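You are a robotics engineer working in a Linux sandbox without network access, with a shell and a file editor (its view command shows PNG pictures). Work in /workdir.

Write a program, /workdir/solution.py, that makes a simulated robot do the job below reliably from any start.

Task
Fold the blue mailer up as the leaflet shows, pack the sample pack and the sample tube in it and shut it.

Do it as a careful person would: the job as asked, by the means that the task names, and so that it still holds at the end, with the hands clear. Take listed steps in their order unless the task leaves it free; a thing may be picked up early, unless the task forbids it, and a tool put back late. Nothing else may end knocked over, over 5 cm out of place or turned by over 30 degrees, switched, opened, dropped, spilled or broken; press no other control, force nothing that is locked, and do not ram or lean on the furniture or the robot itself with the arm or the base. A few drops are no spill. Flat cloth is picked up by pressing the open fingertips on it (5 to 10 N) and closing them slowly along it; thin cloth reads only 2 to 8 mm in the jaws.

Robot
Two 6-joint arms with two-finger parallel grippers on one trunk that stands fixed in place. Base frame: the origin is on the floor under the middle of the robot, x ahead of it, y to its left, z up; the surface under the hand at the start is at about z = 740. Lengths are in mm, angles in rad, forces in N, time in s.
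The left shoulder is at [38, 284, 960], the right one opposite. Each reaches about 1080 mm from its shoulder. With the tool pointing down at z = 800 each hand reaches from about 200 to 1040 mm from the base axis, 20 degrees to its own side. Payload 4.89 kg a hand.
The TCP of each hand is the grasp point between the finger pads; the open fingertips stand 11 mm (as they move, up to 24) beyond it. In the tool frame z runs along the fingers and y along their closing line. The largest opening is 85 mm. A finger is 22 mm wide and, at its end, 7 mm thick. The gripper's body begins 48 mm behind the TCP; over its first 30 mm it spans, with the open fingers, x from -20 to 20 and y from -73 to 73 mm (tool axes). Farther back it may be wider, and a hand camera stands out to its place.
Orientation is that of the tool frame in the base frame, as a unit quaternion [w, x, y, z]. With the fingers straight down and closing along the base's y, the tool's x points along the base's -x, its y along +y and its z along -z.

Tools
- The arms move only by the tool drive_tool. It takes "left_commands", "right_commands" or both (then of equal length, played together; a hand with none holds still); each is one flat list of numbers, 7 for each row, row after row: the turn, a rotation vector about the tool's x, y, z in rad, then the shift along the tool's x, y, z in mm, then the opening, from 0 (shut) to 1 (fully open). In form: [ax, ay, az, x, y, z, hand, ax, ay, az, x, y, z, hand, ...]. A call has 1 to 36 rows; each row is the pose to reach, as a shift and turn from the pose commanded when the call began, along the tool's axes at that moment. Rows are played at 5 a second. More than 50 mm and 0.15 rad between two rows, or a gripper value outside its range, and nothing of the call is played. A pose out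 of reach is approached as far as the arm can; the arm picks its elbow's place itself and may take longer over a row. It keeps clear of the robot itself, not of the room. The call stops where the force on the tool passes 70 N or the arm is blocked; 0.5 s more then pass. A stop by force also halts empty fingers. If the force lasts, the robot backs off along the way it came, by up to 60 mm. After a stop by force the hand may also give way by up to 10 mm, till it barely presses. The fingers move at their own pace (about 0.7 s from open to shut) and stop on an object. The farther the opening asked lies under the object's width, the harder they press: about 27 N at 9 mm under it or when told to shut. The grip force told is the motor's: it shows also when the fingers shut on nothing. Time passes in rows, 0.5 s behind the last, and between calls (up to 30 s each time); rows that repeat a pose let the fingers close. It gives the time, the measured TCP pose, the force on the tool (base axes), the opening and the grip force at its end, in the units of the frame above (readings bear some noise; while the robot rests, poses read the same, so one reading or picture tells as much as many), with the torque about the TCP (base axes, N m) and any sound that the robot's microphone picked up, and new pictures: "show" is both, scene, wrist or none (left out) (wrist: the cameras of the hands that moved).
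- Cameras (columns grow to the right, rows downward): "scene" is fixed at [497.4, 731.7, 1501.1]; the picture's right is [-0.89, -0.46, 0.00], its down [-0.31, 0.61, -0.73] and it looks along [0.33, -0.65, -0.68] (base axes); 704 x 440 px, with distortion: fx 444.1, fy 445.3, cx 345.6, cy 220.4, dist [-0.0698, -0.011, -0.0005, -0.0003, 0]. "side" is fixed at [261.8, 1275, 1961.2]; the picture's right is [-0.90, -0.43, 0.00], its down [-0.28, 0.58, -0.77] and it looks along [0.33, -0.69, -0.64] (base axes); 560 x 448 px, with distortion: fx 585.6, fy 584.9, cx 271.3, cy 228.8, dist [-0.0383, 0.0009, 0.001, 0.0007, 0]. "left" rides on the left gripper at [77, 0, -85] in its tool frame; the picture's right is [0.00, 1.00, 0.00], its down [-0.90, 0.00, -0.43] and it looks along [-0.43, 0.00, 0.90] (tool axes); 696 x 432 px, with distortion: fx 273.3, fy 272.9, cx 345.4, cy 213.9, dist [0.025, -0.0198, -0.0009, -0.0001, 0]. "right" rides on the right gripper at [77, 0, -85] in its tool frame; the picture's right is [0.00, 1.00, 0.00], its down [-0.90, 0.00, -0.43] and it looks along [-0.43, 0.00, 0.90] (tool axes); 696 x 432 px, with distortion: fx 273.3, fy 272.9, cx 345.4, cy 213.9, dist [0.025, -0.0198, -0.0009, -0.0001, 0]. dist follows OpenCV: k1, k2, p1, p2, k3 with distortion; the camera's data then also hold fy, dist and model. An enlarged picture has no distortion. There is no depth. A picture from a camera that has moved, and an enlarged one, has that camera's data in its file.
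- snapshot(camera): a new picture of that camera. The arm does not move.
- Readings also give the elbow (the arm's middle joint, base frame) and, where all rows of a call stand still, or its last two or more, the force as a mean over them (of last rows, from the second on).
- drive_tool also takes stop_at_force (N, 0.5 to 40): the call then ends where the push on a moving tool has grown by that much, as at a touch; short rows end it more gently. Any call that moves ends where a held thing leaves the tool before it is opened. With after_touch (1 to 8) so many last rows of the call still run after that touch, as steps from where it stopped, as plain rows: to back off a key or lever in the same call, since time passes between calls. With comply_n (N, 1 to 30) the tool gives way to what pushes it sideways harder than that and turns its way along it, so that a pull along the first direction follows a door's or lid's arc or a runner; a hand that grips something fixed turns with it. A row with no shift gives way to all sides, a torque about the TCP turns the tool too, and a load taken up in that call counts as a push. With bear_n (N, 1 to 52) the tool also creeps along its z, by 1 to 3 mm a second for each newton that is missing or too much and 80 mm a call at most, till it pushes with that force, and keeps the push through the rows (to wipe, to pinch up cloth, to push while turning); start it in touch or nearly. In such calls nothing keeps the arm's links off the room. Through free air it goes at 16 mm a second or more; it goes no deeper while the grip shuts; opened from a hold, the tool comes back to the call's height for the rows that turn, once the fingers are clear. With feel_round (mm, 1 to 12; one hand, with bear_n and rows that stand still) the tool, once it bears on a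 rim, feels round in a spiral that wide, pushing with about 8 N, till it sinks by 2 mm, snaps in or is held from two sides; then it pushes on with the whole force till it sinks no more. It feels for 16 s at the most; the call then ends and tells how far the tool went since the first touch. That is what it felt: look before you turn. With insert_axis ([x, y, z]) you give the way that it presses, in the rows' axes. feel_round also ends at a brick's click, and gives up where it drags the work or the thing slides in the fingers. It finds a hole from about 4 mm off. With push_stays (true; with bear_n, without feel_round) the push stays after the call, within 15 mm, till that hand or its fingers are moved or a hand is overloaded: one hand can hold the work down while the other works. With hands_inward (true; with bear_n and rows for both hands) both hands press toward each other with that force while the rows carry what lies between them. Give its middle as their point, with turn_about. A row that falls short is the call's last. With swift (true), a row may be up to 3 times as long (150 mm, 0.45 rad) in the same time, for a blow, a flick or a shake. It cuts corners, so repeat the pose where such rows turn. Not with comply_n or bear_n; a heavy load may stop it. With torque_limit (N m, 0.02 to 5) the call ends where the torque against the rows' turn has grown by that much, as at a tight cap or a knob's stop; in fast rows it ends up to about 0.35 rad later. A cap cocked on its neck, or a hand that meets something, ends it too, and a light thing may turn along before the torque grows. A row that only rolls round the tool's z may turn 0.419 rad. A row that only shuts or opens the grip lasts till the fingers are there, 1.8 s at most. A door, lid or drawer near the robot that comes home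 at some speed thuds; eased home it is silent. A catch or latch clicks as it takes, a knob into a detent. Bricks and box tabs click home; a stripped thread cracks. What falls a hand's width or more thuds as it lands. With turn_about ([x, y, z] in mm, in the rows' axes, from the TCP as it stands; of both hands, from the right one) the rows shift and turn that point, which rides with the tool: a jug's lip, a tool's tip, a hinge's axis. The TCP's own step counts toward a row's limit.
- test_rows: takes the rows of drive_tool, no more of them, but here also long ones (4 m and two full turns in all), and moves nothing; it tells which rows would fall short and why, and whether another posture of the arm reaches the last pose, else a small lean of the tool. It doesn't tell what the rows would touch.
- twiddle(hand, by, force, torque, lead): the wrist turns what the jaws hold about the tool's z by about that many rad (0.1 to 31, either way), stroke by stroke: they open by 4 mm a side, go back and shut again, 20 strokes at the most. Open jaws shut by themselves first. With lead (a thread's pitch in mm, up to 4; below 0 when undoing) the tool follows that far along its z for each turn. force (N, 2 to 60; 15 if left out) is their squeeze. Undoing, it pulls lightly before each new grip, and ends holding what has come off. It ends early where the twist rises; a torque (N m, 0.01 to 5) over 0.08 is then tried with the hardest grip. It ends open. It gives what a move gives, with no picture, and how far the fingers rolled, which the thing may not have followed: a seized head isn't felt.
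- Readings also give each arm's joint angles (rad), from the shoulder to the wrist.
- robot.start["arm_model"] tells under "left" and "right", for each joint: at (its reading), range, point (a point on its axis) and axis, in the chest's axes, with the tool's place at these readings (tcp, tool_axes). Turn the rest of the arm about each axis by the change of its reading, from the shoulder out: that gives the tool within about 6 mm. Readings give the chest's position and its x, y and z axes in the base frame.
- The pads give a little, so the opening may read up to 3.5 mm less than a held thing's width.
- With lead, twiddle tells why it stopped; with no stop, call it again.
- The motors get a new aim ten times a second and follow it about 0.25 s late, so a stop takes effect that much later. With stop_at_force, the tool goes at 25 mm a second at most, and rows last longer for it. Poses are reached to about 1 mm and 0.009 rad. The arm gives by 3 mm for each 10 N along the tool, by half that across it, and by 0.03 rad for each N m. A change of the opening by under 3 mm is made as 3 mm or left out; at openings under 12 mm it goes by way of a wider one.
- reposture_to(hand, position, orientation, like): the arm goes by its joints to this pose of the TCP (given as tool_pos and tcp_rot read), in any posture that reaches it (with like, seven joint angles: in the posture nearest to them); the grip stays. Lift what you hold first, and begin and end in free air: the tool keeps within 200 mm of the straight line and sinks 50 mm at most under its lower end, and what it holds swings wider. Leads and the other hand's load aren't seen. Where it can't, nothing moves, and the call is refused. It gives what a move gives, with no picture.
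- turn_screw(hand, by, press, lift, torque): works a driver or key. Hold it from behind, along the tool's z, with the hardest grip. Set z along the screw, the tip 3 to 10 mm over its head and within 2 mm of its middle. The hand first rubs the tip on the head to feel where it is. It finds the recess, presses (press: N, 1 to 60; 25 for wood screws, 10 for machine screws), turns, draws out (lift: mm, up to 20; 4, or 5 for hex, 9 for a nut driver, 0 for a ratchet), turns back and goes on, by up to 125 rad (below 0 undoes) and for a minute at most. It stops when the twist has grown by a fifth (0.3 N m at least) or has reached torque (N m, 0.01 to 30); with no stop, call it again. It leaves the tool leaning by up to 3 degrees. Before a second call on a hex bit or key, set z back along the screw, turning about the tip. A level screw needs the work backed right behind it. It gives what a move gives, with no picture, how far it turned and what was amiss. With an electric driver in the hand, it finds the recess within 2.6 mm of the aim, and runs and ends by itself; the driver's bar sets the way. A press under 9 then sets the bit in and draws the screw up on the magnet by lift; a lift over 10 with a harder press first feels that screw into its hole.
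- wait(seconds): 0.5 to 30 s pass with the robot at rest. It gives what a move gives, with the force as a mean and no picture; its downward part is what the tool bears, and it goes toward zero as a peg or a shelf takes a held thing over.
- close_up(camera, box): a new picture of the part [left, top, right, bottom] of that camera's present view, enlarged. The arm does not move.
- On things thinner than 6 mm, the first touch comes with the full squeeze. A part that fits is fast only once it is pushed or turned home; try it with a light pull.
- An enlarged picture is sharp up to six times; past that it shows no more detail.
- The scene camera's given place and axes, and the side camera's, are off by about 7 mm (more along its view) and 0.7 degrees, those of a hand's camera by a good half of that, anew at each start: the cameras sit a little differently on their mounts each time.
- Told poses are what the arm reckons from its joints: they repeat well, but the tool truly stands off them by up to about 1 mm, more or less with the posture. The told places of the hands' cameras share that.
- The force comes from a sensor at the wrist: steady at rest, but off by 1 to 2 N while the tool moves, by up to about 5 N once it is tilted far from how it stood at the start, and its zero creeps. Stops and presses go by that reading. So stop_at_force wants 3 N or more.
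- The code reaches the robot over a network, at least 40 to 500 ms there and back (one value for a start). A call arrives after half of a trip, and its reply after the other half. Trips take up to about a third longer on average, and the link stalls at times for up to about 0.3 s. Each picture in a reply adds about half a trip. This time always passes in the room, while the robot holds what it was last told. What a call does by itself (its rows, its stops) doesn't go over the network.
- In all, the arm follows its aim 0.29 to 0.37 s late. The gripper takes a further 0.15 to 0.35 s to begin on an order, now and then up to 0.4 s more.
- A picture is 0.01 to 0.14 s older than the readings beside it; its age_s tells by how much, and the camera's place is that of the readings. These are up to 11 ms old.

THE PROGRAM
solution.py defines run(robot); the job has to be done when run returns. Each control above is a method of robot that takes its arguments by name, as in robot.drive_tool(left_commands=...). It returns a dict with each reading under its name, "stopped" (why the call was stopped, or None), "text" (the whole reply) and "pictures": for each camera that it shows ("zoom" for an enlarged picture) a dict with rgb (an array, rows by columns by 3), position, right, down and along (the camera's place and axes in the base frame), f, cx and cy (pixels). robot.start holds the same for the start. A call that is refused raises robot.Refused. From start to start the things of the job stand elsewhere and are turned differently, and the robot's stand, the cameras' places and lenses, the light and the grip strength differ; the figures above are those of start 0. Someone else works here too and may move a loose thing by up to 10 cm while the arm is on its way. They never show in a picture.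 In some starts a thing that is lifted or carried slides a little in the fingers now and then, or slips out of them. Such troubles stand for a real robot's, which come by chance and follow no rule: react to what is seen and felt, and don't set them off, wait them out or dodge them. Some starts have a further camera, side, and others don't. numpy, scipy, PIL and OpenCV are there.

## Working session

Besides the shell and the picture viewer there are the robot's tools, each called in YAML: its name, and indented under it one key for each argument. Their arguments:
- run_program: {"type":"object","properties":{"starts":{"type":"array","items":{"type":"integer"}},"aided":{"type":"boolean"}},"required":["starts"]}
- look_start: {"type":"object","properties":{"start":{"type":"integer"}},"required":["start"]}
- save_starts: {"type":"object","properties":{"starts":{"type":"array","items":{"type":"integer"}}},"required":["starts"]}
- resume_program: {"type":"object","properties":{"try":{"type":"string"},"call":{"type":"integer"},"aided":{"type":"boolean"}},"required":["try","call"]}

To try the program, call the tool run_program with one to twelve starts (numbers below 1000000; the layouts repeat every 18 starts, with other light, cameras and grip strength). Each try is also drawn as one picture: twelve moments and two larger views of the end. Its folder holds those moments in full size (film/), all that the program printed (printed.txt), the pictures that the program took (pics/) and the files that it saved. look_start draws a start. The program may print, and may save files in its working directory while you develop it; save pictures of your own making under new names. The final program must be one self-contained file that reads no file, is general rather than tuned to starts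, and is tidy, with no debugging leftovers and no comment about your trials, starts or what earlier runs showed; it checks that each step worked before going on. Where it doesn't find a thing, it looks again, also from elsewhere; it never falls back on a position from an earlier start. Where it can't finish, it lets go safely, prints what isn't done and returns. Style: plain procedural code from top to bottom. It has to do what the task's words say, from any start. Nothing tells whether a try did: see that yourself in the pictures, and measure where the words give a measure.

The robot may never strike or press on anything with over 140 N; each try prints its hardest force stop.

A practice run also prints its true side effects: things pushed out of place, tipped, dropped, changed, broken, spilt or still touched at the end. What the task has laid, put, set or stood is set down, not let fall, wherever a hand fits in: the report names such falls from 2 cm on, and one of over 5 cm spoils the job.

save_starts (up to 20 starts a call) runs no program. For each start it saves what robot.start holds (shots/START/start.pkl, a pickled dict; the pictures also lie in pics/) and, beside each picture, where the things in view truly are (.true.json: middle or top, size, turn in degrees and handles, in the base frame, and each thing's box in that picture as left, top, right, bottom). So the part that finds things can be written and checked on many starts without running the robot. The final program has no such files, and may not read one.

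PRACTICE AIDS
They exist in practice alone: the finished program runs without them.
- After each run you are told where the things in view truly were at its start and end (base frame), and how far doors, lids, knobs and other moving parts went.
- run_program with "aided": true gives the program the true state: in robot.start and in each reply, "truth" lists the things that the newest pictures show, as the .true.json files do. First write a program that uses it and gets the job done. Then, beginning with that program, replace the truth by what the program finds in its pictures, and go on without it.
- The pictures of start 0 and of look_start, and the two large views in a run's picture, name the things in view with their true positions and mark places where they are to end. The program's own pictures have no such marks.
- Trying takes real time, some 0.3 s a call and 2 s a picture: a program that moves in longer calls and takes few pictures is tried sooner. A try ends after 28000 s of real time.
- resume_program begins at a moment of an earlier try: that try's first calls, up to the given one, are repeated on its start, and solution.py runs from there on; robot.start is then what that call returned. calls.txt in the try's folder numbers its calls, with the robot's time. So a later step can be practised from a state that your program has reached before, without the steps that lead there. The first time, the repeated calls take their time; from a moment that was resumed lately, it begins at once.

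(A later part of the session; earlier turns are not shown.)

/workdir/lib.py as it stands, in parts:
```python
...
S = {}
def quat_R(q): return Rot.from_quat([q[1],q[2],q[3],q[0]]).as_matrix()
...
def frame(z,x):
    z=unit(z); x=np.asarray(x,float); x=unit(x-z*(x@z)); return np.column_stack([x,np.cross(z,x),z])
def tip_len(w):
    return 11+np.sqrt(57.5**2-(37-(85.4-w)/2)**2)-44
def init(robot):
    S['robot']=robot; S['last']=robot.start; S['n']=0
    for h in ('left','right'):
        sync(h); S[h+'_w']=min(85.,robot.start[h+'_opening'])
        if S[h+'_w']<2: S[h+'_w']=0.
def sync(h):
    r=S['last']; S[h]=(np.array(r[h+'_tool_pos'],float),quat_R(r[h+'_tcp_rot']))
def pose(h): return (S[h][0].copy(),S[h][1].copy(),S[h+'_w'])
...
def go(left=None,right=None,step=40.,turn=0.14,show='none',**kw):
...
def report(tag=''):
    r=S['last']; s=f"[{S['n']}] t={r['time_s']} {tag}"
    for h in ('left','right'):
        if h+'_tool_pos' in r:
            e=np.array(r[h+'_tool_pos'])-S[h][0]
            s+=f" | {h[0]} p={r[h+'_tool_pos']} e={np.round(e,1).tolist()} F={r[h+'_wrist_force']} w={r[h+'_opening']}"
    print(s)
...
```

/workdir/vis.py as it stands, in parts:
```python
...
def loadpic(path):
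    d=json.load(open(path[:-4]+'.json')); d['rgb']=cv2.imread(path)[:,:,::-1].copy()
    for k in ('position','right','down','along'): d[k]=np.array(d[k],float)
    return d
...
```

View /tmp/a.png

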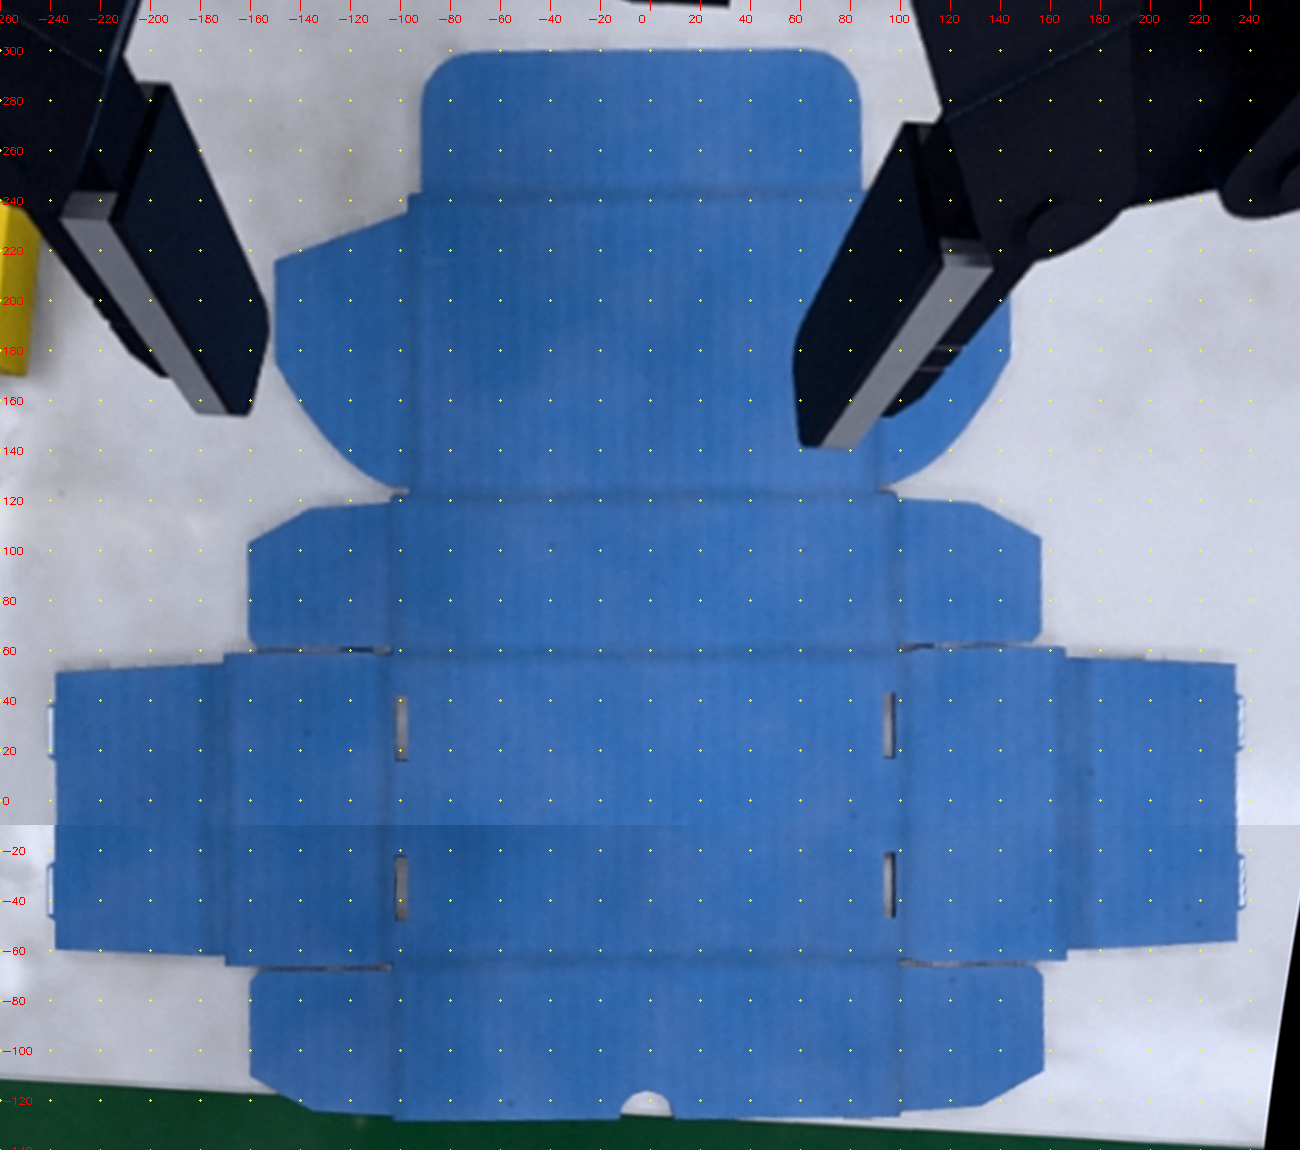

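```bash
cd /workdir
cat >> lib.py <<'E'
def truth(name='blue mailer'):
    for t in S['last'].get('truth',[]):
        if t['name']==name or t['name']=='blue mailer '+name: return t
def angles(tag=''):
    tr=S['last'].get('truth',[]); m=truth()
    sh=lambda n:''.join(w[0] for w in n.replace('blue mailer ','').split())
    print('   ',tag,(m['centre'],m['yaw'],m['tilt']) if m else None,' '.join(f"{sh(t['name'])}={t['now']:.0f}" for t in sorted(tr,key=lambda t:t['name']) if 'now' in t and abs(t['now'])>0.5))
def set_frame(c,yaw):
    a=np.radians(yaw); S['M']=np.array([[np.cos(a),-np.sin(a),0],[np.sin(a),np.cos(a),0],[0,0,1]]); S['O']=np.array([c[0],c[1],740.])
def true_frame():
    m=truth(); c=np.array(m['centre'][:2],float); num=0; den=0
    for t in S['last']['truth']:
        if 'pivot' in t:
            q={'left outer wall':(-103.2,0),'right outer wall':(103.2,0),'front wall':(0,-61.4),'back wall':(0,61.4)}.get(t['name'][12:])
            if q is not None:
                d=np.array(t['pivot'][:2])-c; num+=q[0]*d[1]-q[1]*d[0]; den+=q[0]*d[0]+q[1]*d[1]
    y=np.degrees(np.arctan2(num,den)) if den or num else m['yaw']
    y=m['yaw']+np.clip((y-m['yaw']+180)%360-180,-.5,.5)
    set_frame(c,y)
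def tip(p,z=(0,0,-1),x=(0,-1,0),w=0):
    R=S['M']@frame(z,x); return (S['O']+S['M']@np.array(p,float)-R[:,2]*tip_len(w),R,w)
def where(h):
    r=S['last']; R=quat_R(r[h+'_tcp_rot']); P=np.array(r[h+'_tool_pos'])+R[:,2]*tip_len(max(0,r[h+'_opening']))
    return S['M'].T@(P-S['O'])
def rep(tag='',hands=('left','right')):
    r=S['last']; s=f"[{S['n']}] t={r['time_s']} {tag}"
    for h in hands:
        e=S['M'].T@(np.array(r[h+'_tool_pos'])-S[h][0])
        s+=f" | {h[0]} tip={np.round(where(h),1).tolist()} e={np.round(e,1).tolist()} F={np.round(S['M'].T@r[h+'_wrist_force'],1).tolist()} w={r[h+'_opening']}"
    print(s)
    for l in r['text'].split('\n'):
        if ':' not in l or not any(l.startswith(k) for k in ('time_s','left_','right_','chest','left joints','right joints')): print('      >',l[:260])
def zoom(cam,P,half=60):
    c=S['robot'].start['pictures'][cam] if 'cams' not in S else S['cams'][cam]
    d=S['O']+S['M']@np.array(P,float)-c['position']; z=d@c['along']
    x=c['f']*(d@c['right'])/z+c['cx']; y=c['f']*(d@c['down'])/z+c['cy']; h=half*c['f']/z
    H,W=c['rgb'].shape[:2]
    r=S['robot'].close_up(camera=cam,box=[int(max(0,x-h*1.6)),int(max(0,y-h)),int(min(W,x+h*1.6)),int(min(H,y+h))]); S['n']+=1
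    if 'truth' in r: S['last']['truth']=r['truth']
    return r
E
cat > solution.py <<'E'
import sys, os
sys.path.insert(0,'/workdir')
from lib import *
def run(robot):
    init(robot); true_frame()
    go(left=tip([-250,0,100]),right=tip([20,0,100])); rep('above')
    go(left=tip([-250,0,12]),right=tip([20,0,12])); rep()
    go(right=tip([20,0,-5]),step=1.5,stop_at_force=5); rep('touch r')
    go(left=tip([-250,0,-5]),step=1.5,stop_at_force=5); rep('touch l')
    go(left=tip([-250,0,5]),right=tip([20,0,8])); rep()
    for z in (3,2,1,0,-1,-2):
        go(left=tip([-250,0,max(z-1,-1)]),right=tip([20,0,z])); rep(z)
    go(left=tip([-250,0,0.7])); rep()
    for u in (-244,-242,-241,-240,-239,-238):
        go(left=tip([u,0,0.7])); rep(u); angles()
    zoom('scene',[-150,0,30],120)
    for a in (2,5,10,15,20,30,40):
        r=np.radians(a); L=127.5
        go(left=tip([-103.2-7.5-L*np.cos(r),0,0.7+L*np.sin(r)]),step=5); rep(a); angles()
    zoom('scene',[-150,0,30],120); angles()
    go(left=tip([-300,0,100]),step=10); rep(); angles()
    zoom('scene',[-150,0,30],120); angles()
E
```

```text
(no output)
```

run_program:
  starts: [16]
  aided: true

```text
start 16: the program ran to its end; ended at 37 s after 29 calls; force stops 0; side effects: sm box is still touched; picture: runs/004_start16/film.png
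truly, at the start (base frame, mm): blue mailer middle [704.0, 94.0, 741.0], turned -87.0 degrees; sample pack middle [906.0, 374.0, 749.0], turned 177.0 degrees; blue mailer inside top [708.0, 94.0, 743.0], turned -87.0 degrees; sample tube middle [719.0, -324.0, 748.0], turned -150.0 degrees; blue mailer left inner wall middle [691.0, 298.0, 741.0], turned to 0.0 degrees (shut 90.0, open 0.0); blue mailer left wall top middle [694.0, 263.0, 741.0], turned to 0.0 degrees (shut 90.0, open 0.0); blue mailer left outer wall middle [696.0, 229.0, 741.0], turned to 0.0 degrees (shut 90.0, open 0.0); blue mailer right inner wall middle [716.0, -110.0, 741.0], turned to 0.0 degrees (shut 90.0, open 0.0); blue mailer right front ear middle [620.0, -39.0, 741.0], turned to -0.0 degrees (shut 90.0, open 0.0); blue mailer left front ear middle [605.0, 215.0, 741.0], turned to -0.0 degrees (shut 90.0, open 0.0); blue mailer right wall top middle [714.0, -76.0, 741.0], turned to 0.0 degrees (shut 90.0, open 0.0); blue mailer left back ear middle [788.0, 227.0, 741.0], turned to 0.0 degrees (shut 90.0, open 0.0); blue mailer right outer wall middle [712.0, -41.0, 741.0], turned to 0.0 degrees (shut 90.0, open 0.0); blue mailer left lid wing middle [882.0, 220.0, 741.0], turned to 0.0 degrees (shut 90.0, open 0.0); blue mailer right back ear middle [803.0, -28.0, 741.0], turned to 0.0 degrees (shut 90.0, open 0.0); blue mailer front wall middle [611.0, 88.0, 741.0], turned to 0.0 degrees (shut 90.0, open 0.0)
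truly, at the end (base frame, mm): blue mailer middle [704.0, 94.0, 741.0], turned -87.0 degrees; sample pack middle [906.0, 374.0, 749.0], turned 177.0 degrees; blue mailer inside top [708.0, 94.0, 743.0], turned -87.0 degrees; sample tube middle [719.0, -324.0, 748.0], turned -150.0 degrees; blue mailer back wall middle [797.0, 100.0, 741.0], turned to 0.0 degrees (shut 90.0, open 0.0); blue mailer front wall middle [611.0, 88.0, 741.0], turned to 0.0 degrees (shut 90.0, open 0.0); blue mailer right outer wall middle [712.0, -41.0, 742.0], turned to 0.0 degrees (shut 90.0, open 0.0); blue mailer right back ear middle [803.0, -28.0, 742.0], turned to 0.0 degrees (shut 90.0, open 0.0); blue mailer right front ear middle [620.0, -39.0, 742.0], turned to 0.0 degrees (shut 90.0, open 0.0); blue mailer right wall top middle [714.0, -76.0, 742.0], turned to -0.0 degrees (shut 90.0, open 0.0); blue mailer left inner wall middle [692.0, 298.0, 742.0], turned to -0.2 degrees (shut 90.0, open 0.0); blue mailer left outer wall middle [696.0, 229.0, 742.0], turned to 0.4 degrees (shut 90.0, open 0.0); blue mailer left back ear middle [788.0, 227.0, 741.0], turned to 0.0 degrees (shut 90.0, open 0.0); blue mailer left front ear middle [605.0, 215.0, 741.0], turned to 0.0 degrees (shut 90.0, open 0.0); blue mailer left wall top middle [694.0, 263.0, 742.0], turned to -0.2 degrees (shut 90.0, open 0.0); blue mailer right inner wall middle [716.0, -110.0, 742.0], turned to -0.0 degrees (shut 90.0, open 0.0)
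truly, parts that move: blue mailer left inner wall turns from 90 (shut) to 0 (open) degrees: 0 at the start, -0.2 to 6 on the way, -0.2 at the end; blue mailer left wall top turns from 90 (shut) to 0 (open) degrees: 0 at the start, -0.2 to 6.5 on the way, -0.2 at the end; blue mailer left outer wall turns from 90 (shut) to 0 (open) degrees: 0 at the start, 0 to 8.4 on the way, 0.4 at the end; blue mailer right inner wall turns from 90 (shut) to 0 (open) degrees: 0 at the start, 0 to 0 on the way, -0 at the end; blue mailer right front ear turns from 90 (shut) to 0 (open) degrees: -0 at the start, -0 to -0 on the way, 0 at the end; blue mailer left front ear turns from 90 (shut) to 0 (open) degrees: -0 at the start, -0 to -0 on the way, 0 at the end; blue mailer right wall top turns from 90 (shut) to 0 (open) degrees: 0 at the start, 0 to 0 on the way, -0 at the end; blue mailer left back ear turns from 90 (shut) to 0 (open) degrees: 0 at the start, 0 to 0 on the way, 0 at the end
0.0, 1.1] e=[-0.3, -0.0, 0.4] F=[0.2, -0.6, 0.1] w=0.0 | r tip=[19.9, 0.4, 2.8] e=[-0.0, 0.3, 4.8] F=[1.7, -2.2, 10.7] w=0.0
     ([704.0, 94.0, 741.0], -87.0, 0) 
[16] t=21.3 -240 | l tip=[-240.4, -0.3, 1.2] e=[-0.4, -0.3, 0.5] F=[0.2, -0.4, 0.0] w=0.0 | r tip=[19.9, 0.4, 2.8] e=[-0.0, 0.3, 4.8] F=[1.5, -2.4, 10.7] w=0.0
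     ([704.0, 94.0, 741.0], -87.0, 0) 
[17] t=22.3 -239 | l tip=[-239.9, -0.5, 0.8] e=[-0.9, -0.5, 0.1] F=[-2.0, 0.7, 0.6] w=0.0 | r tip=[19.9, 0.4, 2.8] e=[-0.0, 0.3, 4.8] F=[1.4, -2.1, 10.8] w=0.0
     ([704.0, 94.0, 741.0], -87.0, 0) 
[18] t=23.3 -238 | l tip=[-239.8, -0.4, 0.8] e=[-1.7, -0.4, 0.1] F=[-2.9, -0.2, -0.4] w=0.0 | r tip=[19.9, 0.4, 2.8] e=[-0.0, 0.3, 4.8] F=[1.8, -2.2, 10.8] w=0.0
     ([704.0, 94.0, 741.0], -87.0, 0) 
[20] t=24.5 2 | l tip=[-239.5, -0.4, 5.0] e=[-1.3, -0.3, -0.2] F=[-2.5, 0.1, -0.1] w=0.0 | r tip=[19.9, 0.4, 2.8] e=[-0.0, 0.3, 4.8] F=[1.6, -2.2, 10.8] w=0.0
     ([704.0, 94.0, 741.0], -87.0, 0) liw=1 low=1 lwt=1
[21] t=25.6 5 | l tip=[-239.3, -0.6, 12.0] e=[-1.5, -0.5, 0.2] F=[-2.6, -0.5, 0.0] w=0.0 | r tip=[19.9, 0.4, 2.8] e=[-0.0, 0.3, 4.8] F=[1.5, -2.3, 11.2] w=0.0
     ([704.0, 94.0, 741.0], -87.0, 0) liw=2 low=3 lwt=2
[22] t=27.0 10 | l tip=[-237.0, -0.5, 22.7] e=[-0.8, -0.5, -0.2] F=[-2.6, -0.9, -0.5] w=0.0 | r tip=[19.9, 0.4, 2.8] e=[-0.0, 0.3, 4.8] F=[1.5, -2.2, 10.9] w=0.0
     ([704.0, 94.0, 741.0], -87.0, 0) liw=4 low=5 lwt=5
[23] t=28.4 15 | l tip=[-234.3, -0.4, 33.7] e=[-0.5, -0.3, -0.0] F=[-1.9, -0.9, -0.6] w=0.0 | r tip=[19.9, 0.4, 2.8] e=[-0.0, 0.3, 4.8] F=[1.4, -2.0, 10.7] w=0.0
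     ([704.0, 94.0, 741.0], -87.0, 0) liw=6 low=8 lwt=6
[24] t=29.9 20 | l tip=[-230.3, -0.4, 44.8] e=[0.2, -0.4, 0.5] F=[0.2, -0.1, -0.2] w=0.0 | r tip=[19.9, 0.4, 2.8] e=[-0.0, 0.3, 4.8] F=[1.6, -2.3, 10.9] w=0.0
     ([704.0, 94.0, 741.0], -87.0, 0) 
[25] t=31.7 30 | l tip=[-221.2, -0.9, 64.7] e=[-0.1, -0.9, 0.2] F=[-0.1, 0.0, -0.6] w=0.0 | r tip=[19.9, 0.4, 2.8] e=[-0.0, 0.3, 4.8] F=[1.2, -2.2, 10.4] w=0.0
     ([704.0, 94.0, 741.0], -87.0, 0) 
[26] t=33.5 40 | l tip=[-208.3, -0.1, 82.4] e=[0.0, -0.1, -0.3] F=[0.1, -0.2, 0.1] w=0.0 | r tip=[19.9, 0.5, 2.8] e=[-0.0, 0.4, 4.8] F=[1.2, -2.1, 10.9] w=0.0
     ([704.0, 94.0, 741.0], -87.0, 0) 
     ([704.0, 94.0, 741.0], -87.0, 0) 
[28] t=36.5  | l tip=[-300.1, -0.4, 100.5] e=[-0.2, -0.4, 0.5] F=[0.5, -0.4, -0.2] w=0.0 | r tip=[19.9, 0.5, 2.8] e=[-0.0, 0.4, 4.8] F=[1.8, -2.1, 11.1] w=0.0
     ([704.0, 94.0, 741.0], -87.0, 0) 
     ([704.0, 94.0, 741.0], -87.0, 0)
```

```bash
cd /workdir; cat >> lib.py <<'E'
_print=print
def print(*a):
    with open('log.txt','a') as f: _print(*a,file=f)
E
cat > solution.py <<'E'
import sys, os
sys.path.insert(0,'/workdir')
from lib import *
def run(robot):
    init(robot); true_frame()
    X=(1,0,0)
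    go(left=tip([-50,-145,100],x=(-1,0,0)),right=tip([150,20,100]),show='scene'); rep('above')
    go(left=tip([-50,-145,0.7],x=(-1,0,0)),right=tip([150,20,10])); rep()
    go(right=tip([150,20,-3]),step=3); rep('touch r')
    T=lambda v,z: tip([-50,v,z],x=(-1,0,0))
    go(left=T(-124.5-7.5+3,0.7),step=3); rep(); angles()
    path=[T(-61.4-7.5-60*np.cos(np.radians(a)),0.7+60*np.sin(np.radians(a))) for a in range(5,31,5)]
    go(left=path,step=5); rep(); angles()
    go(left=T(-115,25),step=5,show='wrist'); rep(); angles()
    for th in (45,70,90,110,130,150,165):
        r=np.radians(th)
        if th<=90: v=-61.4-7.5-63*np.cos(r)-1.5; z=25
        else: z=min(25,48*np.sin(r)+3); v=-61.4-7.5-1.5+(z-1.5)/np.tan(np.pi-r)
        go(left=T(v,z),step=10); rep(th,['left']); angles('held')
        go(left=T(-145,25),step=15); angles('free')
        if th in (90,150):
            S['last']=robot.wait(seconds=10); angles('10s')
    S['last']=robot.wait(seconds=30); angles('30s')
    S['last']=robot.wait(seconds=30); angles('60s')
    zoom('scene',[0,-50,30],120); angles()
E
```

```text
(no output)
```

run_program:
  starts: [16]
  aided: true

```text
start 16: the program ran to its end; ended at 127 s after 25 calls; force stops 0; side effects: sm box right side is still touched; picture: runs/005_start16/film.png
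truly, at the start (base frame, mm): blue mailer middle [704.0, 94.0, 741.0], turned -87.0 degrees; sample pack middle [906.0, 374.0, 749.0], turned 177.0 degrees; blue mailer inside top [708.0, 94.0, 743.0], turned -87.0 degrees; sample tube middle [719.0, -324.0, 748.0], turned -150.0 degrees; blue mailer left inner wall middle [691.0, 298.0, 741.0], turned to 0.0 degrees (shut 90.0, open 0.0); blue mailer left wall top middle [694.0, 263.0, 741.0], turned to 0.0 degrees (shut 90.0, open 0.0); blue mailer left outer wall middle [696.0, 229.0, 741.0], turned to 0.0 degrees (shut 90.0, open 0.0); blue mailer right inner wall middle [716.0, -110.0, 741.0], turned to 0.0 degrees (shut 90.0, open 0.0); blue mailer right front ear middle [620.0, -39.0, 741.0], turned to -0.0 degrees (shut 90.0, open 0.0); blue mailer left front ear middle [605.0, 215.0, 741.0], turned to -0.0 degrees (shut 90.0, open 0.0); blue mailer right wall top middle [714.0, -76.0, 741.0], turned to 0.0 degrees (shut 90.0, open 0.0); blue mailer left back ear middle [788.0, 227.0, 741.0], turned to 0.0 degrees (shut 90.0, open 0.0); blue mailer right outer wall middle [712.0, -41.0, 741.0], turned to 0.0 degrees (shut 90.0, open 0.0); blue mailer left lid wing middle [882.0, 220.0, 741.0], turned to 0.0 degrees (shut 90.0, open 0.0); blue mailer right back ear middle [803.0, -28.0, 741.0], turned to 0.0 degrees (shut 90.0, open 0.0); blue mailer front wall middle [611.0, 88.0, 741.0], turned to 0.0 degrees (shut 90.0, open 0.0)
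truly, at the end (base frame, mm): blue mailer middle [704.0, 94.0, 742.0], turned -87.0 degrees; sample pack middle [906.0, 374.0, 749.0], turned 177.0 degrees; blue mailer inside top [708.0, 94.0, 743.0], turned -87.0 degrees; sample tube middle [719.0, -324.0, 748.0], turned -150.0 degrees; blue mailer right outer wall middle [712.0, -41.0, 741.0], turned to -0.0 degrees (shut 90.0, open 0.0); blue mailer right wall top middle [715.0, -76.0, 741.0], turned to 0.1 degrees (shut 90.0, open 0.0); blue mailer right inner wall middle [717.0, -110.0, 742.0], turned to -0.0 degrees (shut 90.0, open 0.0); blue mailer right back ear middle [803.0, -28.0, 741.0], turned to 0.0 degrees (shut 90.0, open 0.0); blue mailer front wall middle [612.0, 88.0, 742.0], turned to -0.0 degrees (shut 90.0, open 0.0); blue mailer left front ear middle [605.0, 216.0, 742.0], turned to -0.0 degrees (shut 90.0, open 0.0); blue mailer right front ear middle [620.0, -39.0, 742.0], turned to -0.0 degrees (shut 90.0, open 0.0); blue mailer back wall middle [797.0, 100.0, 741.0], turned to 0.0 degrees (shut 90.0, open 0.0); blue mailer right lid wing middle [896.0, -10.0, 741.0], turned to 0.0 degrees (shut 90.0, open 0.0); blue mailer left outer wall middle [696.0, 229.0, 742.0], turned to -0.0 degrees (shut 90.0, open 0.0); blue mailer left wall top middle [694.0, 264.0, 742.0], turned to -0.0 degrees (shut 90.0, open 0.0); blue mailer left inner wall middle [692.0, 298.0, 742.0], turned to 0.0 degrees (shut 90.0, open 0.0)
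truly, parts that move: blue mailer left inner wall turns from 90 (shut) to 0 (open) degrees: 0 at the start, 0 to 0 on the way, 0 at the end; blue mailer left wall top turns from 90 (shut) to 0 (open) degrees: 0 at the start, 0 to 0 on the way, -0 at the end; blue mailer left outer wall turns from 90 (shut) to 0 (open) degrees: 0 at the start, 0 to 0 on the way, -0 at the end; blue mailer right inner wall turns from 90 (shut) to 0 (open) degrees: 0 at the start, 0 to 0 on the way, -0 at the end; blue mailer right front ear turns from 90 (shut) to 0 (open) degrees: -0 at the start, -0 to -0 on the way, -0 at the end; blue mailer left front ear turns from 90 (shut) to 0 (open) degrees: -0 at the start, -0 to -0 on the way, -0 at the end; blue mailer right wall top turns from 90 (shut) to 0 (open) degrees: 0 at the start, 0 to 0.1 on the way, 0.1 at the end; blue mailer left back ear turns from 90 (shut) to 0 (open) degrees: 0 at the start, 0 to 0 on the way, -0 at the end
```

```bash
cd /workdir; cat $(ls -d runs/* | tail -1)/log.txt
```

```text
[1] t=3.0 above | l tip=[-50.3, -145.2, 99.9] e=[-0.3, -0.2, -0.1] F=[-0.1, -0.4, 0.1] w=0.0 | r tip=[149.7, 20.6, 100.0] e=[-0.2, 0.6, -0.0] F=[-0.3, 0.6, -0.1] w=0.0
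[2] t=4.4  | l tip=[-50.3, -145.0, 0.9] e=[-0.4, 0.0, 0.2] F=[0.3, 0.3, -0.1] w=0.0 | r tip=[149.8, 20.4, 10.0] e=[-0.1, 0.4, -0.0] F=[0.0, 0.6, 0.2] w=0.0
[3] t=6.2 touch r | l tip=[-50.4, -145.5, 1.1] e=[-0.5, -0.5, 0.4] F=[-0.0, -0.1, 0.0] w=0.0 | r tip=[149.6, 20.0, 2.6] e=[-0.4, -0.0, 5.6] F=[1.3, -2.6, 9.9] w=0.0
[4] t=8.2  | l tip=[-49.8, -129.9, 1.5] e=[0.1, -0.9, 0.8] F=[0.0, -1.5, 1.9] w=0.0 | r tip=[149.6, 20.0, 2.6] e=[-0.4, -0.0, 5.6] F=[1.5, -2.4, 9.6] w=0.0
     ([704.0, 94.0, 742.0], -87.0, 0) 
[5] t=11.3  | l tip=[-49.7, -121.6, 31.4] e=[0.2, -0.7, 0.7] F=[0.1, -0.3, -0.3] w=0.0 | r tip=[149.6, 20.0, 2.6] e=[-0.4, -0.0, 5.6] F=[1.2, -2.6, 9.8] w=0.0
     ([704.0, 94.0, 742.0], -87.0, 0) 
[6] t=12.5  | l tip=[-50.2, -115.5, 25.3] e=[-0.2, -0.5, 0.3] F=[-0.4, -1.0, 0.2] w=0.0 | r tip=[149.6, 20.0, 2.6] e=[-0.4, -0.0, 5.6] F=[1.1, -2.7, 10.1] w=0.0
     ([704.0, 94.0, 742.0], -87.0, 0) 
[7] t=13.6 45 | l tip=[-50.2, -115.5, 25.3] e=[-0.2, -0.6, 0.3] F=[-0.0, -0.8, -0.1] w=0.0
    held ([704.0, 94.0, 742.0], -87.0, 0) 
    free ([704.0, 94.0, 742.0], -87.0, 0) 
[9] t=16.9 70 | l tip=[-49.8, -91.7, 25.8] e=[0.2, 0.2, 0.8] F=[-0.1, 0.2, -0.2] w=0.0
    held ([704.0, 94.0, 742.0], -87.0, 0) 
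    free ([704.0, 94.0, 742.0], -87.0, 0) 
[11] t=20.8 90 | l tip=[-49.8, -71.0, 25.3] e=[0.1, -0.6, 0.3] F=[0.4, -0.0, -0.4] w=0.0
    held ([704.0, 94.0, 742.0], -87.0, 0) 
    free ([704.0, 94.0, 742.0], -87.0, 0) 
    10s ([704.0, 94.0, 742.0], -87.0, 0) 
[13] t=35.9 110 | l tip=[-50.0, -62.6, 25.1] e=[-0.1, -0.8, 0.1] F=[0.9, -0.5, -0.1] w=0.0
    held ([704.0, 94.0, 742.0], -87.0, 0) 
    free ([704.0, 94.0, 742.0], -87.0, 0) 
[15] t=40.6 130 | l tip=[-50.1, -51.6, 24.9] e=[-0.1, -0.8, -0.1] F=[0.1, -0.2, -0.2] w=0.0
    held ([704.0, 94.0, 742.0], -87.0, 0) 
    free ([704.0, 94.0, 742.0], -87.0, 0) 
[17] t=45.9 150 | l tip=[-49.7, -30.5, 25.5] e=[0.2, -0.8, 0.5] F=[0.2, -0.4, -0.6] w=0.0
    held ([704.0, 94.0, 742.0], -87.0, 0) 
    free ([704.0, 94.0, 742.0], -87.0, 0) 
    10s ([704.0, 94.0, 742.0], -87.0, 0) 
[19] t=62.4 165 | l tip=[-50.2, -19.0, 15.6] e=[-0.3, -0.5, 0.2] F=[-0.2, -0.8, -0.3] w=0.0
    held ([704.0, 94.0, 742.0], -87.0, 0) 
    free ([704.0, 94.0, 742.0], -87.0, 0) 
    30s ([704.0, 94.0, 742.0], -87.0, 0) 
    60s ([704.0, 94.0, 742.0], -87.0, 0) 
     ([704.0, 94.0, 742.0], -87.0, 0) 
```

```bash
cd /workdir; head -24 runs/004_start16/printed.txt; ls runs/005_start16/pics
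```

```text
[1] t=2.4 above | l tip=[-250.4, -0.6, 100.7] e=[-0.5, -0.6, 0.7] F=[-0.0, -0.8, 0.0] w=0.0 | r tip=[19.9, 0.1, 99.7] e=[-0.2, 0.1, -0.3] F=[0.0, 0.6, 0.7] w=0.0
[2] t=3.7  | l tip=[-249.7, -0.1, 11.6] e=[0.3, -0.0, -0.4] F=[0.1, -0.1, 0.2] w=0.0 | r tip=[19.9, -0.2, 12.3] e=[-0.1, -0.2, 0.3] F=[0.3, 1.1, 0.6] w=0.0
  STOP stopped in row 11 (right hand): the force on the tool changed by as much as was asked; the commanded pose now lies on the row's line, as far along as the tool got
[3] t=6.5 touch r | l tip=[-249.8, 0.0, 12.0] e=[0.2, 0.0, -0.0] F=[0.1, -0.2, -0.2] w=0.0 | r tip=[19.8, -0.0, 2.9] e=[0.0, 0.0, 0.0] F=[-0.2, 0.5, 0.5] w=0.0
      > stopped in row 11 (right hand): the force on the tool changed by as much as was asked; the commanded pose now lies on the row's line, as far along as the tool got
  STOP stopped in row 12 (left hand): the force on the tool changed by as much as was asked; the commanded pose now lies on the row's line, as far along as the tool got
[4] t=9.7 touch l | l tip=[-249.7, 0.2, -0.4] e=[0.0, 0.0, 0.0] F=[0.5, 0.3, 0.2] w=0.0 | r tip=[19.8, -0.1, 2.9] e=[0.0, 0.0, 0.0] F=[0.3, 0.5, -0.2] w=0.0
      > stopped in row 12 (left hand): the force on the tool changed by as much as was asked; the commanded pose now lies on the row's line, as far along as the tool got
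[5] t=10.6  | l tip=[-250.9, -0.3, 5.0] e=[-1.0, -0.3, -0.0] F=[0.4, -0.3, -0.4] w=0.0 | r tip=[19.8, 0.0, 7.9] e=[-0.2, 0.0, -0.1] F=[-0.2, 0.8, -0.2] w=0.0
[6] t=11.6 3 | l tip=[-250.0, 0.0, 2.0] e=[-0.0, 0.0, -0.0] F=[0.2, -0.4, 0.6] w=0.0 | r tip=[20.0, 0.2, 3.2] e=[0.0, 0.2, 0.2] F=[-0.2, 0.1, 0.6] w=0.0
[7] t=12.6 2 | l tip=[-249.9, 0.1, 0.9] e=[0.1, 0.1, -0.1] F=[0.1, -0.5, 0.4] w=0.0 | r tip=[20.0, 0.4, 2.9] e=[0.1, 0.3, 0.9] F=[0.2, -0.1, 2.6] w=0.0
[8] t=13.5 1 | l tip=[-249.8, 0.0, -0.2] e=[0.2, 0.0, -0.2] F=[-0.1, -0.7, -0.1] w=0.0 | r tip=[20.0, 0.4, 2.9] e=[0.1, 0.3, 1.9] F=[0.6, -0.6, 5.3] w=0.0
[9] t=14.5 0 | l tip=[-249.8, -0.1, -0.5] e=[0.2, -0.1, 0.5] F=[-0.0, -0.4, 1.9] w=0.0 | r tip=[20.0, 0.4, 2.9] e=[0.1, 0.3, 2.9] F=[0.9, -1.3, 6.9] w=0.0
[10] t=15.5 -1 | l tip=[-249.8, -0.1, -0.5] e=[0.2, -0.1, 0.5] F=[0.0, 0.1, 1.8] w=0.0 | r tip=[20.0, 0.4, 2.8] e=[0.1, 0.3, 3.8] F=[1.2, -1.6, 8.9] w=0.0
[11] t=16.4 -2 | l tip=[-249.8, -0.1, -0.5] e=[0.2, -0.1, 0.5] F=[0.0, 0.2, 1.9] w=0.0 | r tip=[20.0, 0.4, 2.8] e=[0.1, 0.3, 4.8] F=[1.7, -2.4, 10.7] w=0.0
[12] t=17.4  | l tip=[-249.7, -0.5, 0.9] e=[0.2, -0.5, 0.2] F=[-0.1, -0.9, 0.1] w=0.0 | r tip=[19.9, 0.4, 2.8] e=[-0.0, 0.3, 4.8] F=[1.7, -2.2, 10.7] w=0.0
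[13] t=18.4 -244 | l tip=[-243.9, -0.5, 1.1] e=[0.0, -0.5, 0.4] F=[-0.2, 0.3, -0.4] w=0.0 | r tip=[19.9, 0.4, 2.8] e=[-0.0, 0.3, 4.8] F=[1.6, -2.4, 10.5] w=0.0
     ([704.0, 94.0, 741.0], -87.0, 0) 
[14] t=19.4 -242 | l tip=[-242.4, -0.1, 0.5] e=[-0.4, -0.1, -0.2] F=[0.2, -0.3, 0.1] w=0.0 | r tip=[19.9, 0.4, 2.8] e=[-0.0, 0.3, 4.8] F=[1.6, -2.1, 10.5] w=0.0
     ([704.0, 94.0, 741.0], -87.0, 0) 
[15] t=20.4 -241 | l tip=[-241.3, -0.0, 1.1] e=[-0.3, -0.0, 0.4] F=[0.2, -0.6, 0.1] w=0.0 | r tip=[19.9, 0.4, 2.8] e=[-0.0, 0.3, 4.8] F=[1.7, -2.2, 10.7] w=0.0
     ([704.0, 94.0, 741.0], -87.0, 0) 
[16] t=21.3 -240 | l tip=[-240.4, -0.3, 1.2] e=[-0.4, -0.3, 0.5] F=[0.2, -0.4, 0.0] w=0.0 | r tip=[19.9, 0.4, 2.8] e=[-0.0, 0.3, 4.8] F=[1.5, -2.4, 10.7] w=0.0
     ([704.0, 94.0, 741.0], -87.0, 0) 
000_left.json
000_left.png
000_right.json
000_right.png
000_scene.json
000_scene.png
000_side.json
000_side.png
001_scene.json
001_scene.png
007_left.json
007_left.png
035_zoom.json
035_zoom.png
```

View /workdir/runs/005_start16/film.png

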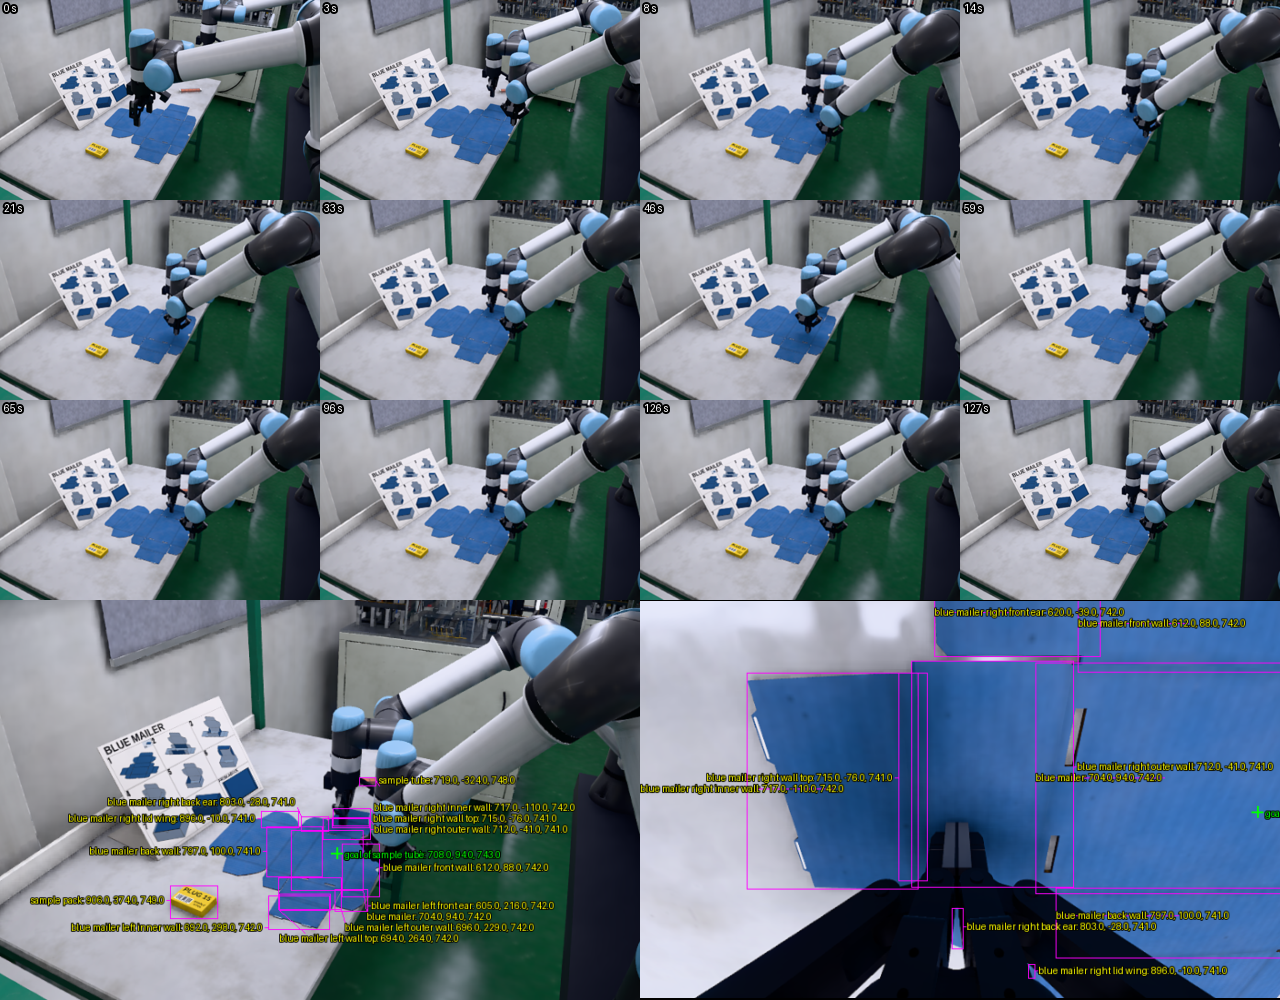

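```bash
cd /workdir
sed -i 's/go(left=tip(\[-50,-145,0.7\]/go(left=tip([-50,-145,-3]/; s/T(-124.5-7.5+3,0.7)/T(-124.5-7.5+3.5,-3)/; s/,0.7+60\*np.sin/,-3+60*np.sin/' solution.py; sed -i 's/-61.4-7.5-60\*np.cos/-61.4-7.5-59*np.cos/' solution.py; cat solution.py | head -14
```

```text
import sys, os
sys.path.insert(0,'/workdir')
from lib import *
def run(robot):
    init(robot); true_frame()
    X=(1,0,0)
    go(left=tip([-50,-145,100],x=(-1,0,0)),right=tip([150,20,100]),show='scene'); rep('above')
    go(left=tip([-50,-145,-3],x=(-1,0,0)),right=tip([150,20,10])); rep()
    go(right=tip([150,20,-3]),step=3); rep('touch r')
    T=lambda v,z: tip([-50,v,z],x=(-1,0,0))
    go(left=T(-124.5-7.5+3.5,-3),step=3); rep(); angles()
    path=[T(-61.4-7.5-59*np.cos(np.radians(a)),-3+60*np.sin(np.radians(a))) for a in range(5,31,5)]
    go(left=path,step=5); rep(); angles()
    go(left=T(-115,25),step=5,show='wrist'); rep(); angles()
```

run_program:
  starts: [16]
  aided: true

```text
start 16: the program ran to its end; ended at 126 s after 25 calls; force stops 0; side effects: sm box right side is still touched; picture: runs/006_start16/film.png
truly, at the start (base frame, mm): blue mailer middle [704.0, 94.0, 741.0], turned -87.0 degrees; sample pack middle [906.0, 374.0, 749.0], turned 177.0 degrees; blue mailer inside top [708.0, 94.0, 743.0], turned -87.0 degrees; sample tube middle [719.0, -324.0, 748.0], turned -150.0 degrees; blue mailer left inner wall middle [691.0, 298.0, 741.0], turned to 0.0 degrees (shut 90.0, open 0.0); blue mailer left wall top middle [694.0, 263.0, 741.0], turned to 0.0 degrees (shut 90.0, open 0.0); blue mailer left outer wall middle [696.0, 229.0, 741.0], turned to 0.0 degrees (shut 90.0, open 0.0); blue mailer right inner wall middle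 [716.0, -110.0, 741.0], turned to 0.0 degrees (shut 90.0, open 0.0); blue mailer right front ear middle [620.0, -39.0, 741.0], turned to -0.0 degrees (shut 90.0, open 0.0); blue mailer left front ear middle [605.0, 215.0, 741.0], turned to -0.0 degrees (shut 90.0, open 0.0); blue mailer right wall top middle [714.0, -76.0, 741.0], turned to 0.0 degrees (shut 90.0, open 0.0); blue mailer left back ear middle [788.0, 227.0, 741.0], turned to 0.0 degrees (shut 90.0, open 0.0); blue mailer right outer wall middle [712.0, -41.0, 741.0], turned to 0.0 degrees (shut 90.0, open 0.0); blue mailer left lid wing middle [882.0, 220.0, 741.0], turned to 0.0 degrees (shut 90.0, open 0.0); blue mailer right back ear middle [803.0, -28.0, 741.0], turned to 0.0 degrees (shut 90.0, open 0.0); blue mailer front wall middle [611.0, 88.0, 741.0], turned to 0.0 degrees (shut 90.0, open 0.0)
truly, at the end (base frame, mm): blue mailer middle [706.0, 94.0, 742.0], turned -87.0 degrees; sample pack middle [906.0, 374.0, 749.0], turned 177.0 degrees; blue mailer inside top [710.0, 94.0, 743.0], turned -87.0 degrees; sample tube middle [719.0, -324.0, 748.0], turned -150.0 degrees; blue mailer right outer wall middle [713.0, -41.0, 741.0], turned to -0.0 degrees (shut 90.0, open 0.0); blue mailer right wall top middle [715.0, -75.0, 741.0], turned to 0.1 degrees (shut 90.0, open 0.0); blue mailer right inner wall middle [717.0, -110.0, 742.0], turned to -0.0 degrees (shut 90.0, open 0.0); blue mailer right back ear middle [804.0, -28.0, 742.0], turned to 0.1 degrees (shut 90.0, open 0.0); blue mailer front wall middle [613.0, 89.0, 742.0], turned to 1.0 degrees (shut 90.0, open 0.0); blue mailer left front ear middle [608.0, 217.0, 742.0], turned to -0.0 degrees (shut 90.0, open 0.0); blue mailer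 right front ear middle [621.0, -38.0, 742.0], turned to 0.1 degrees (shut 90.0, open 0.0); blue mailer back wall middle [799.0, 99.0, 741.0], turned to 0.0 degrees (shut 90.0, open 0.0); blue mailer right lid wing middle [897.0, -11.0, 742.0], turned to 0.1 degrees (shut 90.0, open 0.0); blue mailer left outer wall middle [699.0, 229.0, 742.0], turned to -0.0 degrees (shut 90.0, open 0.0); blue mailer left wall top middle [697.0, 264.0, 742.0], turned to -0.0 degrees (shut 90.0, open 0.0); blue mailer left inner wall middle [695.0, 298.0, 742.0], turned to 0.0 degrees (shut 90.0, open 0.0)
truly, parts that move: blue mailer left inner wall turns from 90 (shut) to 0 (open) degrees: 0 at the start, 0 to 0 on the way, 0 at the end; blue mailer left wall top turns from 90 (shut) to 0 (open) degrees: 0 at the start, 0 to 0 on the way, -0 at the end; blue mailer left outer wall turns from 90 (shut) to 0 (open) degrees: 0 at the start, 0 to 0 on the way, -0 at the end; blue mailer right inner wall turns from 90 (shut) to 0 (open) degrees: 0 at the start, 0 to 0 on the way, -0 at the end; blue mailer right front ear turns from 90 (shut) to 0 (open) degrees: -0 at the start, -0 to 0.1 on the way, 0.1 at the end; blue mailer left front ear turns from 90 (shut) to 0 (open) degrees: -0 at the start, -0 to -0 on the way, -0 at the end; blue mailer right wall top turns from 90 (shut) to 0 (open) degrees: 0 at the start, 0 to 0.1 on the way, 0.1 at the end; blue mailer left back ear turns from 90 (shut) to 0 (open) degrees: 0 at the start, 0 to 0 on the way, -0 at the end
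```

```bash
cd /workdir; cat $(ls -d runs/* | tail -1)/log.txt | cut -c1-150
```

```text
[1] t=3.0 above | l tip=[-50.3, -145.3, 99.8] e=[-0.3, -0.3, -0.2] F=[-0.0, -0.2, 0.2] w=0.0 | r tip=[150.1, 20.4, 100.1] e=[-0.0, 0.4, 0.1] F=[-0.5, 
[2] t=4.4  | l tip=[-49.6, -144.7, -2.6] e=[0.3, 0.3, 0.4] F=[0.3, 0.3, -0.1] w=0.0 | r tip=[149.8, 20.0, 9.9] e=[-0.3, -0.1, -0.1] F=[-0.1, 0.7, 0.2]
[3] t=6.2 touch r | l tip=[-49.8, -145.4, -2.9] e=[0.1, -0.4, 0.1] F=[-0.0, -0.3, -0.1] w=0.0 | r tip=[150.1, 19.8, 2.4] e=[0.0, -0.3, 5.4] F=[1.4, -2
[4] t=8.2  | l tip=[-50.4, -129.6, -2.7] e=[-0.5, -1.0, 0.3] F=[-0.6, -2.3, 0.4] w=0.0 | r tip=[150.1, 20.3, 2.5] e=[-0.0, 0.2, 5.5] F=[1.3, -0.9, 9.0
     ([705.0, 94.0, 742.0], -87.0, 0) 
[5] t=11.3  | l tip=[-50.0, -120.6, 26.7] e=[-0.0, -0.7, -0.3] F=[0.4, -0.8, -0.4] w=0.0 | r tip=[149.9, 20.6, 2.6] e=[-0.1, 0.5, 5.6] F=[0.7, -0.9, 9
     ([706.0, 94.0, 742.0], -87.0, 0) fw=1
[6] t=12.5  | l tip=[-50.1, -115.5, 25.4] e=[-0.1, -0.5, 0.4] F=[-0.4, -1.0, 0.1] w=0.0 | r tip=[149.9, 20.6, 2.6] e=[-0.1, 0.5, 5.6] F=[0.7, -0.8, 9.
     ([706.0, 94.0, 742.0], -87.0, 0) fw=1
[7] t=13.6 45 | l tip=[-50.1, -115.6, 25.2] e=[-0.1, -0.7, 0.2] F=[-0.2, -1.1, -0.1] w=0.0
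    held ([706.0, 94.0, 742.0], -87.0, 0) fw=1
    free ([706.0, 94.0, 742.0], -87.0, 0) fw=1
[9] t=16.9 70 | l tip=[-50.3, -92.3, 25.6] e=[-0.4, -0.3, 0.6] F=[0.1, 0.1, 0.3] w=0.0
    held ([706.0, 94.0, 742.0], -87.0, 0) fw=1
    free ([706.0, 94.0, 742.0], -87.0, 0) fw=1
[11] t=20.9 90 | l tip=[-50.1, -70.9, 25.2] e=[-0.2, -0.5, 0.2] F=[0.3, -0.1, -0.3] w=0.0
    held ([706.0, 94.0, 742.0], -87.0, 0) fw=1
    free ([706.0, 94.0, 742.0], -87.0, 0) fw=1
    10s ([706.0, 94.0, 742.0], -87.0, 0) fw=1
[13] t=35.9 110 | l tip=[-49.9, -62.2, 24.5] e=[0.0, -0.3, -0.5] F=[0.8, -0.3, 0.1] w=0.0
    held ([706.0, 94.0, 742.0], -87.0, 0) fw=1
    free ([706.0, 94.0, 742.0], -87.0, 0) fw=1
[15] t=40.6 130 | l tip=[-50.3, -51.6, 25.6] e=[-0.3, -0.9, 0.6] F=[0.2, -0.4, -0.2] w=0.0
    held ([706.0, 94.0, 742.0], -87.0, 0) fw=1
    free ([706.0, 94.0, 742.0], -87.0, 0) fw=1
[17] t=45.9 150 | l tip=[-50.0, -30.6, 25.4] e=[-0.0, -0.9, 0.4] F=[0.1, -0.4, -0.7] w=0.0
    held ([706.0, 94.0, 742.0], -87.0, 0) fw=1
    free ([706.0, 94.0, 742.0], -87.0, 0) fw=1
    10s ([706.0, 94.0, 742.0], -87.0, 0) fw=1
[19] t=62.3 165 | l tip=[-50.1, -18.8, 15.4] e=[-0.1, -0.3, -0.0] F=[-0.1, -0.3, -0.5] w=0.0
    held ([706.0, 94.0, 742.0], -87.0, 0) fw=1
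    free ([706.0, 94.0, 742.0], -87.0, 0) fw=1
    30s ([706.0, 94.0, 742.0], -87.0, 0) fw=1
    60s ([706.0, 94.0, 742.0], -87.0, 0) fw=1
     ([706.0, 94.0, 742.0], -87.0, 0) fw=1
```

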